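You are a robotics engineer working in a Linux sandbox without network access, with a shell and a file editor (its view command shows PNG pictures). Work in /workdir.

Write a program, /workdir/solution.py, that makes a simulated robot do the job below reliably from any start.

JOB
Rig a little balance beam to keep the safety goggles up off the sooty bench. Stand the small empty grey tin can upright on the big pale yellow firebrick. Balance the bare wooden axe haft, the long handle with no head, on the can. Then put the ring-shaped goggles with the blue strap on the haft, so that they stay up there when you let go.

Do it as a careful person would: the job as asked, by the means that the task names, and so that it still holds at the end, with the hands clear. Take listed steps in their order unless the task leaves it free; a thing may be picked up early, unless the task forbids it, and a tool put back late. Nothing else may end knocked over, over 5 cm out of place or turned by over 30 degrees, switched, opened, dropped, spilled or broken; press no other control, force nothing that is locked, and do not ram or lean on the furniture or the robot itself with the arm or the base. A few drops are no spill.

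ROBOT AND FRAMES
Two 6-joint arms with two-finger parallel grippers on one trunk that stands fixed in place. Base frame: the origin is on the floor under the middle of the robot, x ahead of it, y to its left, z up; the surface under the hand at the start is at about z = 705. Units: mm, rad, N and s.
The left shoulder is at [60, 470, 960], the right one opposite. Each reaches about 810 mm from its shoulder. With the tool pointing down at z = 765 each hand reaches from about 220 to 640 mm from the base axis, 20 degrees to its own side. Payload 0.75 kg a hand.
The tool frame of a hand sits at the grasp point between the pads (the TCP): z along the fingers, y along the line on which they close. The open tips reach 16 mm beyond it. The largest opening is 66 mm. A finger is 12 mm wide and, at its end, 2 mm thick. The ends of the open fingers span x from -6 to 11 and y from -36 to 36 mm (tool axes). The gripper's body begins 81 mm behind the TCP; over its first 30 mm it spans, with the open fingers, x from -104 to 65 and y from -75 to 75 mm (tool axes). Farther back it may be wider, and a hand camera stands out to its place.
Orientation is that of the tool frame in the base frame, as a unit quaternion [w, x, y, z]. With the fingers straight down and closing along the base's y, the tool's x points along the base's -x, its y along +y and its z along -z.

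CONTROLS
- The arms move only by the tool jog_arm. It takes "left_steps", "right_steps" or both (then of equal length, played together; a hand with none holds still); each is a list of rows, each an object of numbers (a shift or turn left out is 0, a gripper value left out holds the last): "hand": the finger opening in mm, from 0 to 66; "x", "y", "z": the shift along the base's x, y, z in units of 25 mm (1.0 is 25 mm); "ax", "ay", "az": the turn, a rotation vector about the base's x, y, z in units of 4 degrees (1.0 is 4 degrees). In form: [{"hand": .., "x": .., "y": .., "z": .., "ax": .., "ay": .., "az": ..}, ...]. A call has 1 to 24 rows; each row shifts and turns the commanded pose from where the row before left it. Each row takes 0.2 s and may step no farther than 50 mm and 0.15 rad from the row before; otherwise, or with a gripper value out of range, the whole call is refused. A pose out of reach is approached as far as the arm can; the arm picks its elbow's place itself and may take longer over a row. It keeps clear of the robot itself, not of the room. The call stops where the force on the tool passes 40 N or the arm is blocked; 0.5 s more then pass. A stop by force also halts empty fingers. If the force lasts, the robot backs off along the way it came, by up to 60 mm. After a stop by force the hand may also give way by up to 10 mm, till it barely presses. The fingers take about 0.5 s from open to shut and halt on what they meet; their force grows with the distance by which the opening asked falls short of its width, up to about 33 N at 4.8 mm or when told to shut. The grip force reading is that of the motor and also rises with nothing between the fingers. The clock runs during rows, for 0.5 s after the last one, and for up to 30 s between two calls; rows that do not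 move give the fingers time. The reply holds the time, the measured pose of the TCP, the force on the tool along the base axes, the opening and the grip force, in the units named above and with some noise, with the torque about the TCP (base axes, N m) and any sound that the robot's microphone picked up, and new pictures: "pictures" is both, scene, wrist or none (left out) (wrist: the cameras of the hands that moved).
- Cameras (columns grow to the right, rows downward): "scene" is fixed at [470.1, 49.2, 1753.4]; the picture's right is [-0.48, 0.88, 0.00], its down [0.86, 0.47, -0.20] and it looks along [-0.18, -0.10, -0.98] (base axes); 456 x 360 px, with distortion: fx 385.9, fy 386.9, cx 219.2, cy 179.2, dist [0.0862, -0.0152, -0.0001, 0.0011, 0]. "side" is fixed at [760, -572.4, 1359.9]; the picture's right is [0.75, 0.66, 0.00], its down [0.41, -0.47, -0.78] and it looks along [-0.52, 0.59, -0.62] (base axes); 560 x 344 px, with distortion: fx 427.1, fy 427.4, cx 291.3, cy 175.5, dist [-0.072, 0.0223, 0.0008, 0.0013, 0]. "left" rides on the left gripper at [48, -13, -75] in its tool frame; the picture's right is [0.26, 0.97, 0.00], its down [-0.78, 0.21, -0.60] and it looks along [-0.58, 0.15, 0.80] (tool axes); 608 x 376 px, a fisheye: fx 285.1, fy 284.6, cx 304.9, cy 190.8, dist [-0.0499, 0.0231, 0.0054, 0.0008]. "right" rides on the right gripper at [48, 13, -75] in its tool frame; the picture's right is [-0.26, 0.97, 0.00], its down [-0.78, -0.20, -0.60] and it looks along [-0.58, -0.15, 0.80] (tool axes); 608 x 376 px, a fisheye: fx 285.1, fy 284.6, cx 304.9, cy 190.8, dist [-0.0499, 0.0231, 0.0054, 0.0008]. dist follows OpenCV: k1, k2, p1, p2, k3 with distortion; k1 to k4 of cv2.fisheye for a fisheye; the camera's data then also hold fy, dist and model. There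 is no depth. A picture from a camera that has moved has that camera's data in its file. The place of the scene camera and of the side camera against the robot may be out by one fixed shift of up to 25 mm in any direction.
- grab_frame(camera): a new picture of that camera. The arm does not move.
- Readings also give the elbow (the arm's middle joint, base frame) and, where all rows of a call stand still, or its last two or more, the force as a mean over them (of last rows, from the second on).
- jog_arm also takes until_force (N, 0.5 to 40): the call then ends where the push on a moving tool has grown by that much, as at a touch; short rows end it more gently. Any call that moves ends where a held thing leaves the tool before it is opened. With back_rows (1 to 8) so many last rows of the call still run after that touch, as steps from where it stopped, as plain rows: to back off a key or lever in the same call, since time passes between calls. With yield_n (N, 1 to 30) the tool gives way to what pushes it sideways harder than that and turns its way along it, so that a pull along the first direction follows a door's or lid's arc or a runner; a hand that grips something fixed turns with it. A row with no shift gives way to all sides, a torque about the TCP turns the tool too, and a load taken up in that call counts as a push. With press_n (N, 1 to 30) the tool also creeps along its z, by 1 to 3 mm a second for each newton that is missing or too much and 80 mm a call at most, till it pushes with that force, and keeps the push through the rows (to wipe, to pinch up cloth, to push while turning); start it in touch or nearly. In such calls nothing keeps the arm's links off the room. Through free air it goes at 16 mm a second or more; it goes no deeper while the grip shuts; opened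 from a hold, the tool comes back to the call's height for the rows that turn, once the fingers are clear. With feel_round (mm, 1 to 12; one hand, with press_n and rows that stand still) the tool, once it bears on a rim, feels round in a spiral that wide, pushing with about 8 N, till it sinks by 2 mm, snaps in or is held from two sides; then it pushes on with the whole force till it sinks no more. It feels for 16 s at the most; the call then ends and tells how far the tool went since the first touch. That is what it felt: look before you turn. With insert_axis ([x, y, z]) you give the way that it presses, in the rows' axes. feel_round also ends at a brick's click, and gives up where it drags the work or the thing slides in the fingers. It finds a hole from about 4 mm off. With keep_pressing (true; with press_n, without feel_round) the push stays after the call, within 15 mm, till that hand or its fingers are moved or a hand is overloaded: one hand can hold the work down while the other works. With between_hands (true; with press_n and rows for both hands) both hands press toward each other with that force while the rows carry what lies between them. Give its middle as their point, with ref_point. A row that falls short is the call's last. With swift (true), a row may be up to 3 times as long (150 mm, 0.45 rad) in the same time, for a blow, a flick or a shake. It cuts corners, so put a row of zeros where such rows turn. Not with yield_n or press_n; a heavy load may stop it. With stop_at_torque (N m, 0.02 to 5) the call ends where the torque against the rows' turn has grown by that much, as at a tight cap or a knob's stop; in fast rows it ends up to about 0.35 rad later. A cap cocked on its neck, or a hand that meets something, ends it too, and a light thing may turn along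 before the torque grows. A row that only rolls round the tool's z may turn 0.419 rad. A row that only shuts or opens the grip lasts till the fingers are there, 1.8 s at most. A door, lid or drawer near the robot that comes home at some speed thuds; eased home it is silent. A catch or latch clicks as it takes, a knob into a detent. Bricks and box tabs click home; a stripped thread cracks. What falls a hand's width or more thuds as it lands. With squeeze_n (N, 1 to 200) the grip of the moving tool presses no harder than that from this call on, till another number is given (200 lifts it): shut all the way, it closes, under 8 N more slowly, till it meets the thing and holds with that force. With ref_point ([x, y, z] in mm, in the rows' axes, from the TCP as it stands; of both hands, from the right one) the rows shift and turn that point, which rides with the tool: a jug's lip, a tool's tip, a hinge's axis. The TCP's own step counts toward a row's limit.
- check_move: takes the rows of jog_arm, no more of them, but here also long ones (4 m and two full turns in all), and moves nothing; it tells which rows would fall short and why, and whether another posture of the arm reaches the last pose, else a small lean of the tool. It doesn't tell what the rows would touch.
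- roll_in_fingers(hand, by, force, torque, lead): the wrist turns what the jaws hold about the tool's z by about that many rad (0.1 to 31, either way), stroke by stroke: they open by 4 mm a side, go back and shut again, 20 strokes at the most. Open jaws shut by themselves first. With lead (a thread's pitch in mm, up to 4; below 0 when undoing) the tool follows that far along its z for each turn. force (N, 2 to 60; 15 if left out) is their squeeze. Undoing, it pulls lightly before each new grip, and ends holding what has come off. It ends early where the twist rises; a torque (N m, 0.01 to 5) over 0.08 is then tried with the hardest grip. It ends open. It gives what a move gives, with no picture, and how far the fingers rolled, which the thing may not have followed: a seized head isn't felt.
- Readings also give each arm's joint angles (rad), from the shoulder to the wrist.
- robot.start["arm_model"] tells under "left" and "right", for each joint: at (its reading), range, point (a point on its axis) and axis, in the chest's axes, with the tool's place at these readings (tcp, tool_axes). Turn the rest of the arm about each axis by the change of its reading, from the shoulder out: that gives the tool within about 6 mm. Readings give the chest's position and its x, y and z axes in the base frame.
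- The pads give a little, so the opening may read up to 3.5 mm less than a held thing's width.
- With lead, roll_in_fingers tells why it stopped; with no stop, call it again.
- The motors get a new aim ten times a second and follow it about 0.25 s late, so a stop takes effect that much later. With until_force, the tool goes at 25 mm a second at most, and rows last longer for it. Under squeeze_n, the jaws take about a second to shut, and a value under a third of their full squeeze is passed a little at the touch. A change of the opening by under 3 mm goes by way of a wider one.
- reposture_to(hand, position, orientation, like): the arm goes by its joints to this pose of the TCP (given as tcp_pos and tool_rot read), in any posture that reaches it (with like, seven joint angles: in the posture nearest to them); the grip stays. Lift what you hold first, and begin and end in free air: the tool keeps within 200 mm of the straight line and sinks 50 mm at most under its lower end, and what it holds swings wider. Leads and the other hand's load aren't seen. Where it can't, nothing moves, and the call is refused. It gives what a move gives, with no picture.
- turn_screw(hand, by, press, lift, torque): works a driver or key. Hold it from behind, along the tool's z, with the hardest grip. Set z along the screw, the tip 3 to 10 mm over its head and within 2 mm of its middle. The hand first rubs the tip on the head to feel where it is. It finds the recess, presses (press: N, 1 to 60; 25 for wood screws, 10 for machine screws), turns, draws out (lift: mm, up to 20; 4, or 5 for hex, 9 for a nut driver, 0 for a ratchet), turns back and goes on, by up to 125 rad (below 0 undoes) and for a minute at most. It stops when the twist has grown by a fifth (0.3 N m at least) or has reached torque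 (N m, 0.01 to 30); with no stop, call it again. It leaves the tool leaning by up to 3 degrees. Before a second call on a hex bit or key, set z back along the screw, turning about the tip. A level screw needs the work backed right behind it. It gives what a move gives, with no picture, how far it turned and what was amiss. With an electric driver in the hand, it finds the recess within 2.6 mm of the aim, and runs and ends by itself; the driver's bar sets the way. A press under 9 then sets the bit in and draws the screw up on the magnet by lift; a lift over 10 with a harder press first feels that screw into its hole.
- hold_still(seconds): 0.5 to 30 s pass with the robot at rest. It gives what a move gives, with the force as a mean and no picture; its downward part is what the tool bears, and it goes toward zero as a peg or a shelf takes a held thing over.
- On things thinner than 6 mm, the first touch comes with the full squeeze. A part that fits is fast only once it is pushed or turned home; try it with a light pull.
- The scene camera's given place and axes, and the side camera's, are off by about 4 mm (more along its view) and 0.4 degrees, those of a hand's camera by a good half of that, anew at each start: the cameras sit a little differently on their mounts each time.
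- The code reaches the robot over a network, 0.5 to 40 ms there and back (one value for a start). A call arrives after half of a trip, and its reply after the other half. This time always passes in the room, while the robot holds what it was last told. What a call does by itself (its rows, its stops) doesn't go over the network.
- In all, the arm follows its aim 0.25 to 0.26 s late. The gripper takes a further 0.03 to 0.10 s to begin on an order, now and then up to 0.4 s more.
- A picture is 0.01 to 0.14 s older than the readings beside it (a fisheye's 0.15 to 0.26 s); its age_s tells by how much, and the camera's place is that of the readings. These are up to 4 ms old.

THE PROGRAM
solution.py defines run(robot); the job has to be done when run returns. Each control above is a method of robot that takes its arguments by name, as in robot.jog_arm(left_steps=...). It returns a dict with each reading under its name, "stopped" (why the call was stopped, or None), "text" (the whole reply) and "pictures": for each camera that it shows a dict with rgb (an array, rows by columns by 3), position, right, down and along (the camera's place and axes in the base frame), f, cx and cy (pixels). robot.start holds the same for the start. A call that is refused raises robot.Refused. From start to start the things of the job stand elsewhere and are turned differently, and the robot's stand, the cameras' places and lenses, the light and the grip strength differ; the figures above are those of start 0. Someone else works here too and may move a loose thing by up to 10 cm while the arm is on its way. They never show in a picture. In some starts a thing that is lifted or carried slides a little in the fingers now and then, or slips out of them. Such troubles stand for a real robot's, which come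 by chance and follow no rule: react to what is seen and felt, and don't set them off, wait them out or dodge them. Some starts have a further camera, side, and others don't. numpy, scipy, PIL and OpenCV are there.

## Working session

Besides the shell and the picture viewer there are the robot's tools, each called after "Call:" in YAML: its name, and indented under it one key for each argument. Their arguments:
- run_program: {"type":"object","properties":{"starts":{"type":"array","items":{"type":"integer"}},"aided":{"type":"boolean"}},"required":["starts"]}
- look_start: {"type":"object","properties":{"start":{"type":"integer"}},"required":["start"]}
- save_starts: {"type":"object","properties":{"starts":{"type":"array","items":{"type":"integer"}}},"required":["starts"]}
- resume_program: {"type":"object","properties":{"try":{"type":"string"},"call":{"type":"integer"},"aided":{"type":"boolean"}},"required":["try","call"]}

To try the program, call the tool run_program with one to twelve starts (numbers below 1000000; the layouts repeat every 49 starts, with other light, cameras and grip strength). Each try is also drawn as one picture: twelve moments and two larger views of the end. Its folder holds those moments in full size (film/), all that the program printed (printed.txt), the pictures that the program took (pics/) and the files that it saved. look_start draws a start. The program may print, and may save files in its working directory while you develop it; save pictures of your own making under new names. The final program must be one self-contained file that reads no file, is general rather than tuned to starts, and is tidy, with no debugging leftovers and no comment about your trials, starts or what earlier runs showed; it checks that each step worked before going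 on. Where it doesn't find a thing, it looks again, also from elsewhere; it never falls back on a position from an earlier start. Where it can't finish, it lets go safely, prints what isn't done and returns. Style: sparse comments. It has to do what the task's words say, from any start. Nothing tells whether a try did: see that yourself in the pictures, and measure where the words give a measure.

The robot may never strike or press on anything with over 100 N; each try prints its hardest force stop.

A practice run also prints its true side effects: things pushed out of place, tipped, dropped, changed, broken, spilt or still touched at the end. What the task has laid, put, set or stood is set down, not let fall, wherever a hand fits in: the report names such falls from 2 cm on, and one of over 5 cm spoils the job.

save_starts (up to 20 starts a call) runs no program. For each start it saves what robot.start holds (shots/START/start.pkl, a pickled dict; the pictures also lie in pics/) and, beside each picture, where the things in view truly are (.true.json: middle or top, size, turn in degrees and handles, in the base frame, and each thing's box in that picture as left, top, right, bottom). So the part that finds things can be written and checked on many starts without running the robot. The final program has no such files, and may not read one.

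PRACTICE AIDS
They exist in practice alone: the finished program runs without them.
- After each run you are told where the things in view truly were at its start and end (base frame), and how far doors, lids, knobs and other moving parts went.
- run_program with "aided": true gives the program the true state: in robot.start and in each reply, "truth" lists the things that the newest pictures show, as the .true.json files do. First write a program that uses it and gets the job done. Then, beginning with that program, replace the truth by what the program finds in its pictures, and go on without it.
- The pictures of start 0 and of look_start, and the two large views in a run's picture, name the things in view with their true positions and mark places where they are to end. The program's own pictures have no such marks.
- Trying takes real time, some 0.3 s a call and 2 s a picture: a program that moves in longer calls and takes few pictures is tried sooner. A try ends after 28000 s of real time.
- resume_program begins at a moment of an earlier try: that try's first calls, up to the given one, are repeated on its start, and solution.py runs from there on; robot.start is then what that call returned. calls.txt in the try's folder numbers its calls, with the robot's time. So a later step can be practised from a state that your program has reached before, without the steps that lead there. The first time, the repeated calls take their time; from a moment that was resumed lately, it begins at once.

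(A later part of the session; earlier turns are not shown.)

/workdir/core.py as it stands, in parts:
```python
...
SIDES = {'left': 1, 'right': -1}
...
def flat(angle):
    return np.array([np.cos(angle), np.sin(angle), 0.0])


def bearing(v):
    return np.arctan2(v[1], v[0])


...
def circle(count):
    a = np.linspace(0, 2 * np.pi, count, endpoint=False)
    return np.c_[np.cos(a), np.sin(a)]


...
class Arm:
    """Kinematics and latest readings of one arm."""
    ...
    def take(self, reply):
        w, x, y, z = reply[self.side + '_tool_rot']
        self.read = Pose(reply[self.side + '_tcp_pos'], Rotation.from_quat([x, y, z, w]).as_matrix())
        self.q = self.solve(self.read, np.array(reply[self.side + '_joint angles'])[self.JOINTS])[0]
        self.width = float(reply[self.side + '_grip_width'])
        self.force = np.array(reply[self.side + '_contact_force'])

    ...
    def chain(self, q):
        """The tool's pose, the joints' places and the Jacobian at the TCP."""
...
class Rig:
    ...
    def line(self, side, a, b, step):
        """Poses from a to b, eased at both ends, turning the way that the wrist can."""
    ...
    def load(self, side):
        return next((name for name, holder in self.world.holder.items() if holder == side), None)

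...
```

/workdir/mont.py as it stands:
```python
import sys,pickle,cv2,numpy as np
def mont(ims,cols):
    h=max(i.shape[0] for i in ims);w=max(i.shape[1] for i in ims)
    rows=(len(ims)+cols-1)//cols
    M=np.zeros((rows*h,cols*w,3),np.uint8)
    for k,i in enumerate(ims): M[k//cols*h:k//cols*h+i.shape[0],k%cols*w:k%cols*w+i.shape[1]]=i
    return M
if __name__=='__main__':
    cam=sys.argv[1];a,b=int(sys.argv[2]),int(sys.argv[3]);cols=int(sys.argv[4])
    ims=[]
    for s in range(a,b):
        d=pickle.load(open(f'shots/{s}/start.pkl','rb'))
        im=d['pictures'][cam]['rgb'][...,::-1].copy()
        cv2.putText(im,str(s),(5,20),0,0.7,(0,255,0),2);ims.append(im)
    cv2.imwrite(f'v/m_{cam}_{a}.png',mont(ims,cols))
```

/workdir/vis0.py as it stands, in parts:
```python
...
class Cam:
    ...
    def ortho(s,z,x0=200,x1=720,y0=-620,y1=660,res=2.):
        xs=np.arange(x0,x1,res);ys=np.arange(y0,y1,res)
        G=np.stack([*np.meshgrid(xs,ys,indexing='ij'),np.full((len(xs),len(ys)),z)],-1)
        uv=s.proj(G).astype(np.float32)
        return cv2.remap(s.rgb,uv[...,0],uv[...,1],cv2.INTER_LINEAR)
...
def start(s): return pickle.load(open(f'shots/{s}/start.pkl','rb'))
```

View /workdir/runs/010_start9/film.png

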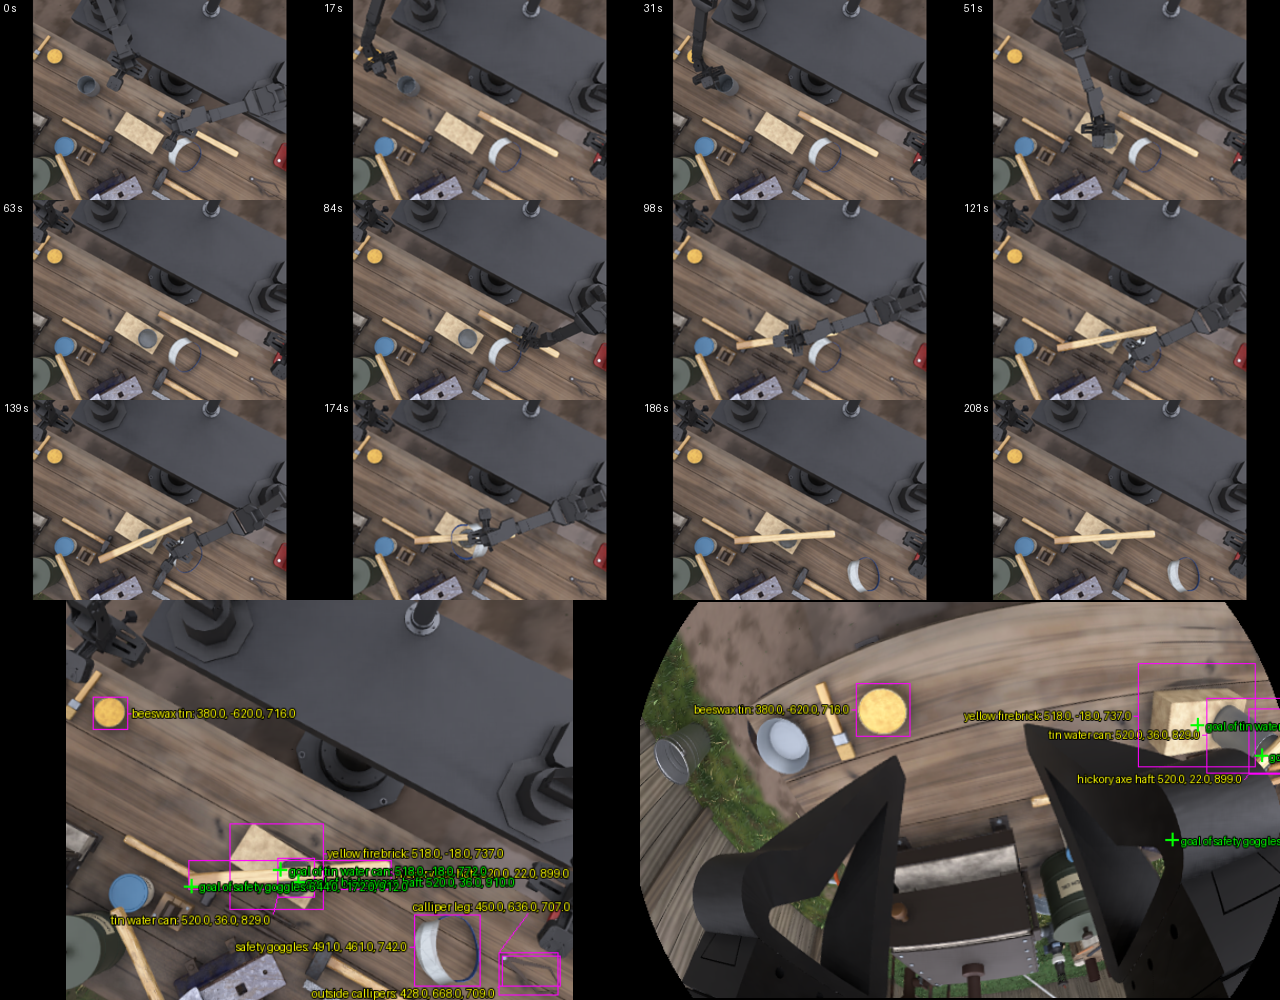

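```bash
cd /workdir; tail -n 2 runs/010_start1/out.txt runs/010_start4/out.txt; cat > t12.py <<'E'
import sys,pickle,glob
from core import *
np.set_printoptions(suppress=True,precision=2,linewidth=200)
for d in sorted(glob.glob(sys.argv[1])):
    log=[e for e in pickle.load(open(d+'/log.pkl','rb')) if e[0]!='note'];st=log[0][2]
    for side in SIDES:
        A=Arm(side,st);T=[];Fs=[]
        for n,k,o in log:
            if n=='jog_arm' and side+'_steps' in k:
                A.take(o);J=A.chain(A.q)[2].copy();J[:3]/=1000
                T.append(J.T@np.r_[A.force,o[side+'_moment']])
                far=np.linalg.norm(A.read.p-A.hand*A.read.R[:,2]-A.shoulder)
                Fs.append((np.linalg.norm(A.force),606-far))
        if len(T)>8:
            T=np.array(T);print(d[-8:],side[0],'lo',np.percentile(T,3,axis=0),'hi',np.percentile(T,97,axis=0),'maxF %.0f at room %.0f'%max(Fs))
E
python t12.py 'runs/0[01][089]*'; grep -n "stopped" runs/010_start14/calls.txt | head; python - <<'E'
import pickle
log=pickle.load(open('/workdir/runs/010_start14/log.pkl','rb'))
for n,k,o in log[37:39]: print(n,k,o['text'])
log=pickle.load(open('/workdir/runs/010_start0/log.pkl','rb'))
for n,k,o in log[69:70]: print(n,o['text'],o.keys())
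E
```

```text
==> runs/010_start1/out.txt <==
truth [('can', [500.0, -30.0, 829.0], 0, -164.0), ('haft', [501.0, -31.0, 899.0], 5, -113.0), ('goggles', [500.0, -26.0, 937.0], 7, 157.0)]
truth [('can', [500.0, -30.0, 829.0], 0, -164.0), ('haft', [501.0, -31.0, 899.0], 5, -113.0), ('goggles', [500.0, -26.0, 937.0], 7, 157.0)]

==> runs/010_start4/out.txt <==
truth [('can', [497.0, -64.0, 829.0], 0, -57.0), ('haft', [496.0, -64.0, 899.0], 4, 69.0), ('goggles', [496.0, -58.0, 937.0], 7, 158.0)]
truth [('can', [497.0, -64.0, 829.0], 0, -57.0), ('haft', [496.0, -64.0, 899.0], 4, 69.0), ('goggles', [496.0, -58.0, 937.0], 7, 158.0)]
_start13 l lo [-2.49 -5.72 -1.58 -1.02 -0.51 -0.32] hi [0.4  0.74 6.13 0.29 3.83 0.06] maxF 36 at room 242
_start13 r lo [-1.71 -5.82 -7.85 -0.59 -5.54 -0.08] hi [1.44 4.14 6.72 0.58 4.8  0.06] maxF 34 at room 38
_start13 l lo [-1.96 -3.72 -6.8  -0.62 -5.91 -0.06] hi [1.67 4.65 7.44 0.31 5.06 0.08] maxF 34 at room 36
_start13 r lo [-1.36 -3.86 -6.46 -0.57 -5.17 -0.1 ] hi [0.86 4.26 6.47 0.55 4.57 0.09] maxF 33 at room 42
0_start0 l lo [-1.21 -2.12 -3.03 -0.51 -1.78 -0.1 ] hi [0.94 2.74 3.68 0.28 1.85 0.07] maxF 18 at room 252
0_start0 r lo [-1.85 -8.57 -6.89 -1.23 -5.59 -0.09] hi [0.95 4.26 7.74 0.35 5.89 0.06] maxF 35 at room 37
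0_start1 l lo [-1.54 -2.43 -6.34 -0.62 -5.9  -0.06] hi [1.49 3.16 6.12 0.47 4.86 0.07] maxF 35 at room 25
0_start1 r lo [-1.2  -7.61 -7.8  -0.6  -5.86 -0.08] hi [1.34 4.92 8.05 0.52 5.68 0.07] maxF 36 at room 37
_start14 r lo [-1.1  -2.97 -5.84 -0.29 -4.14 -0.1 ] hi [0.85 5.3  8.27 0.14 6.78 0.07] maxF 38 at room 12
0_start4 l lo [-1.92 -2.43 -5.69 -0.87 -4.95 -0.07] hi [2.14 3.92 5.13 0.67 3.91 0.07] maxF 32 at room 41
0_start4 r lo [-1.28 -5.56 -7.38 -0.41 -6.31 -0.1 ] hi [0.96 4.63 7.61 0.45 5.66 0.06] maxF 35 at room 37
0_start7 l lo [-1.73 -2.26 -5.33 -0.45 -4.47 -0.07] hi [1.48 2.6  5.71 0.32 3.86 0.05] maxF 26 at room 50
0_start7 r lo [-1.5  -2.54 -5.91 -0.62 -4.98 -0.08] hi [1.29 5.36 7.91 0.45 5.85 0.08] maxF 33 at room 24
0_start9 l lo [-0.88 -4.07 -6.25 -0.53 -5.79 -0.08] hi [0.81 4.84 8.14 0.45 5.97 0.06] maxF 35 at room 39
0_start9 r lo [-1.9  -5.48 -5.92 -0.81 -5.31 -0.09] hi [1.86 3.99 6.49 0.36 5.05 0.06] maxF 35 at room 28
jog_arm {'right_steps': [{'x': 0.06796280043282878, 'y': -0.038094239548697714, 'z': 0.6750214530633093, 'ax': 0.4624724289385491, 'ay': -0.32783484410835634, 'az': -0.08388018063507098}, {'x': -0.015723452987690508, 'y': 0.0014759836294206252, 'z': -0.16262372350304757, 'ax': 0.1416389807720474, 'ay': -0.06353387697485659, 'az': -0.029676178265647866}, {'x': -0.022031109709835163, 'y': 0.0016500439519677456, 'z': -0.24373125032512236, 'ax': 0.21125987987863043, 'ay': -0.09676176648073236, 'az': -0.041140485721018714}, {'x': -0.02047986225874183, 'y': 0.0010947638636366718, 'z': -0.24353156619631136, 'ax': 0.21007940793684224, 'ay': -0.09812977264375634, 'az': -0.03822287426070856}, {'x': -0.012940536448006697, 'y': 0.00042889690745596455, 'z': -0.16227436091064193, 'ax': 0.13951273347232448, 'ay': -0.06606904373449023, 'az': -0.024254902161026982},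 {'x': -0.006287529311687194, 'y': 0.00011805902590594997, 'z': -0.08112094299527144, 'ax': 0.06962120341248303, 'ay': -0.03322166006237056, 'az': -0.011821270648014559}, {}]} time: 48.4
left_tcp_pos: [298.5, 479.5, 1095.0]
left_tool_rot: [0.01, 0.0, 1.0, -0.016]
left_contact_force: [-1.5, -1.2, -1.3]
left_moment: [0.05, -0.2, 0.05]
left_grip_width: 66.0
left_grasp_force: 0.1
left_joint angles: [-0.068, -0.403, 0.0, 1.855, 0.033, 1.672, -0.065]
left_elbow: [-0.5, 465.9, 1257.4]
right_tcp_pos: [472.1, -84.4, 908.9]
right_tool_rot: [0.007, 0.264, 0.964, -0.029]
right_contact_force: [-25.6, -24.4, -6.6]
right_moment: [0.27, -0.23, 0.02]
right_grip_width: 2.2
right_grasp_force: 33.1
right_joint angles: [0.766, 0.908, 0.0, 0.627, -0.04, 1.649, 1.299]
right_elbow: [258.2, -283.5, 1096.6]
right joints allow a turn about the tool's z of: [1.745, -4.363]
chest position: [0.1, -0.2, 960.1]
chest axes: [[1.0, 0.0, 0.0], [0.0, 1.0, 0.0], [0.0, 0.0, 1.0]]
stops so far: 1, the hardest at 40 N
stopped in row 3 (right hand): the force on the tool passed its limit at 40 N (the readings are from after the stop); the commanded pose is now the measured one
grab_frame {'camera': 'scene'} taken
jog_arm time: 80.0
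left_tcp_pos: [348.1, 168.1, 833.5]
left_tool_rot: [0.158, 0.696, 0.688, -0.133]
left_contact_force: [4.1, -0.6, 5.9]
left_moment: [0.13, 0.27, -0.23]
left_grip_width: 0.0
left_grasp_force: 25.7
left_joint angles: [0.667, 0.304, 0.0, 2.054, 0.578, 0.571, -1.374]
left_elbow: [172.8, 378.6, 1228.2]
right_tcp_pos: [294.3, -483.0, 1093.6]
right_tool_rot: [0.011, -0.009, 1.0, -0.01]
right_contact_force: [1.5, -1.7, 2.3]
right_moment: [0.13, 0.04, 0.03]
right_grip_width: 44.4
right_grasp_force: 0.1
right_joint angles: [-0.042, -0.421, 0.0, 1.874, -0.017, 1.665, -0.063]
right_elbow: [-8.2, -465.7, 1259.3]
left joints allow a turn about the tool's z of: [1.571, -4.363]
chest position: [0.0, 0.1, 960.1]
chest axes: [[1.0, 0.0, 0.0], [0.0, 1.0, 0.0], [0.0, 0.0, 1.0]]
stopped in row 8 (left hand): the held thing left the tool; the commanded pose is now the measured one dict_keys(['stopped', 'text', 'time', 'left_tcp_pos', 'left_tool_rot', 'left_contact_force', 'left_moment', 'left_grip_width', 'left_grasp_force', 'left_joint angles', 'left_elbow', 'right_tcp_pos', 'right_tool_rot', 'right_contact_force', 'right_moment', 'right_grip_width', 'right_grasp_force', 'right_joint angles', 'right_elbow', "left joints allow a turn about the tool's z of", 'chest position', 'chest axes', 'stopped in row 8 (left hand)', 'truth', 'pictures'])
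```

```bash
cd /workdir; cat > t12.py <<'E'
import sys,pickle,glob
from core import *
np.set_printoptions(suppress=True,precision=2,linewidth=200)
Fs=[]
for d in sorted(glob.glob(sys.argv[1])):
    try: log=[e for e in pickle.load(open(d+'/log.pkl','rb')) if e[0]!='note']
    except: continue
    st=log[0][2]
    for side in SIDES:
        A=Arm(side,st)
        for n,k,o in log:
            if n=='jog_arm' and side+'_steps' in k:
                A.take(o);sp=A.read.p-A.hand*A.read.R[:,2]-A.shoulder;u=flat(bearing(sp))
                Fs.append((606-np.linalg.norm(sp),np.degrees(np.arccos(-A.read.R[2,2])),np.linalg.norm(A.force),A.force@u,A.force[2],A.read.p[2]))
F=np.array(Fs);im=np.full((600,1200,3),255,np.uint8)
for r,l,f,fr,fz,z in F: cv2.circle(im,(int(r*4),int(300-fr*6)),3,(int(min(255,l*6)),0,int(max(0,255-l*6))),-1)
for v in range(-40,41,10): cv2.line(im,(0,300-6*v),(1200,300-6*v),(200,200,200))
for v in range(0,300,25): cv2.line(im,(4*v,0),(4*v,600),(200,200,200));cv2.putText(im,str(v),(4*v,595),0,.5,0)
cv2.imwrite('v/a.png',im)
E
python t12.py 'runs/0*'
```

```text
Traceback (most recent call last):
  File "/workdir/t12.py", line 8, in <module>
    st=log[0][2]
       ~~~~~~^^^
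IndexError: tuple index out of range
```

View /workdir/v/a.png

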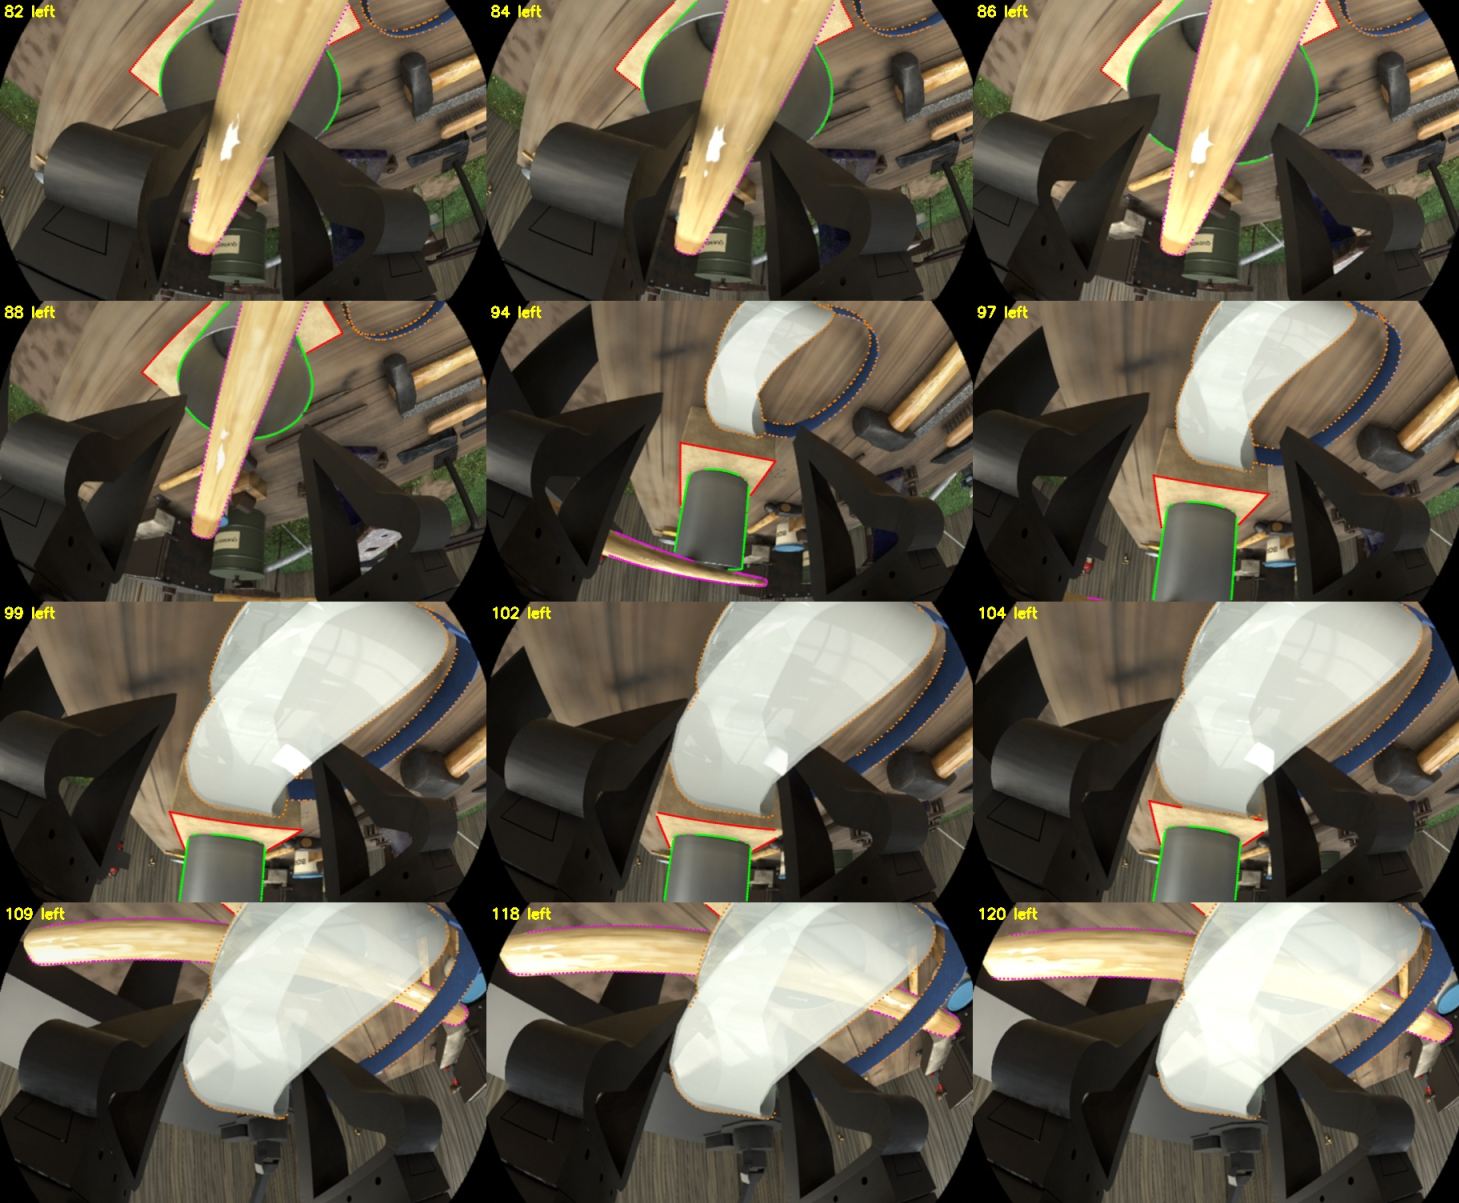

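```bash
cd /workdir; python t12.py 'runs/0[01][0789]*'
```

```text
(no output)
```

View /workdir/v/a.png

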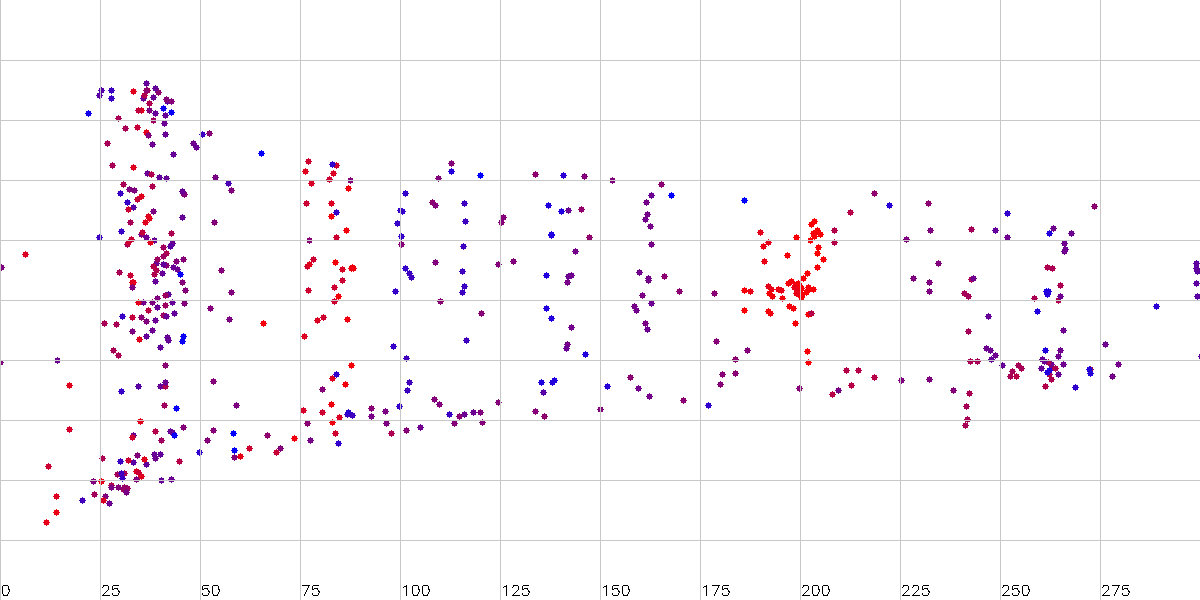

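```bash
cd /workdir; python - <<'E'
import json,glob,numpy as np,collections
D=collections.defaultdict(set)
for s in range(49):
    th={}
    for f in glob.glob(f'shots/{s}/pics/*.true.json'):
        for t in json.load(open(f))['things']: th[t['name']]=t
    b=th['yellow firebrick']['centre']
    p=th.get('centre punch',{}).get('centre')
    D['off'].add((tuple(p[:2]) if p else None,int(b[0])))
    for n,t in th.items():
        if any(k in n for k in('firebrick','water can','haft','goggles')): continue
        a=np.radians(t.get('yaw',0));sx,sy=t['size'][:2];ex=(abs(np.cos(a))*sx+abs(np.sin(a))*sy)/2;ey=(abs(np.sin(a))*sx+abs(np.cos(a))*sy)/2;c=t['centre']
        if p and c[0]-ex-p[0]+635<760: D[n].add((round(c[0]-ex-p[0]+635),round(c[0]+ex-p[0]+635),round(c[1]-ey-p[1]+50),round(c[1]+ey-p[1]+50),t['foot_top_z'][1]))
o=collections.defaultdict(list)
for k,v in D.pop('off'): o[k].append(v)
for k,v in o.items(): print(k,sorted(v))
for n,v in D.items(): print(n,sorted(v)[:2])
E
```

```text
Traceback (most recent call last):
  File "<stdin>", line 12, in <module>
KeyError: 'size'
```

```bash
cd /workdir; python - <<'E'
import json,glob,numpy as np,collections
D=collections.defaultdict(set)
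for s in range(49):
    th={}
    for f in glob.glob(f'shots/{s}/pics/*.true.json'):
        for t in json.load(open(f))['things']: th[t['name']]=t
    b=th['yellow firebrick']['centre']
    p=th.get('centre punch',{}).get('centre')
    D['off'].add((tuple(p[:2]) if p else None,int(b[0])))
    for n,t in th.items():
        if any(k in n for k in('firebrick','water can','haft','goggles')) or 'size' not in t: continue
        a=np.radians(t.get('yaw',0));sx,sy=t['size'][:2];ex=(abs(np.cos(a))*sx+abs(np.sin(a))*sy)/2;ey=(abs(np.sin(a))*sx+abs(np.cos(a))*sy)/2;c=t['centre']
        if p and c[0]-ex-p[0]+635<760: D[n].add((round(c[0]-ex-p[0]+635),round(c[0]+ex-p[0]+635),round(c[1]-ey-p[1]+50),round(c[1]+ey-p[1]+50),t['foot_top_z'][1]))
o=collections.defaultdict(list)
for k,v in D.pop('off'): o[k].append(v)
for k,v in o.items(): print(k,sorted(v))
for n,v in D.items(): print(n,sorted(v)[:2])
import cv2,pickle
from vis0 import *
from mont import mont
ims=[]
for s in (41,15,3):
    c=Cam(start(s)['pictures']['scene']);im=c.ortho(900,x0=200,x1=1000,y0=-500,y1=600,res=2.)[...,::-1].copy()
    for x in range(300,1000,100): cv2.line(im,(0,(x-200)//2),(550,(x-200)//2),(0,255,0));cv2.putText(im,str(x),(0,(x-200)//2),0,.5,(0,255,255))
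    for y in range(-400,600,200): cv2.line(im,((y+500)//2,0),((y+500)//2,400),(0,255,0));cv2.putText(im,str(y),((y+500)//2,15),0,.5,(0,255,255))
    ims.append(im)
cv2.imwrite('v/a.png',mont(ims,3))
E
```

```text
None [427, 460, 465, 467, 471, 486, 494, 497, 500, 503, 512, 513, 519, 527, 539, 550, 553, 561]
(635.0, 0.0) [475, 486, 491, 499, 500, 503, 513]
(635.0, 50.0) [459, 463, 475, 484, 490, 491, 494, 500, 503, 505, 518]
(685.0, 100.0) [546, 550]
(635.0, 100.0) [499, 500, 507]
(685.0, 0.0) [503, 564]
(685.0, 50.0) [550, 566]
centre punch [(628, 642, 43, 57, 721.0)]
cross-pein hammer [(608, 722, 170, 510, 744.0)]
round hot punch [(670, 690, 5, 25, 727.0)]
ball-pein hammer [(600, 700, -410, -124, 736.0)]
beeswax tin [(340, 420, -660, -580, 727.0)]
flat file [(733, 757, 185, 495, 732.0)]
lid [(707, 803, -358, -262, 786.0)]
borax tub [(711, 799, -354, -266, 782.0)]
bottom fuller [(728, 772, -220, -180, 784.0)]
flux dish [(312, 428, -890, -770, 736.0)]
wax brush [(293, 451, -738, -694, 717.0)]
```

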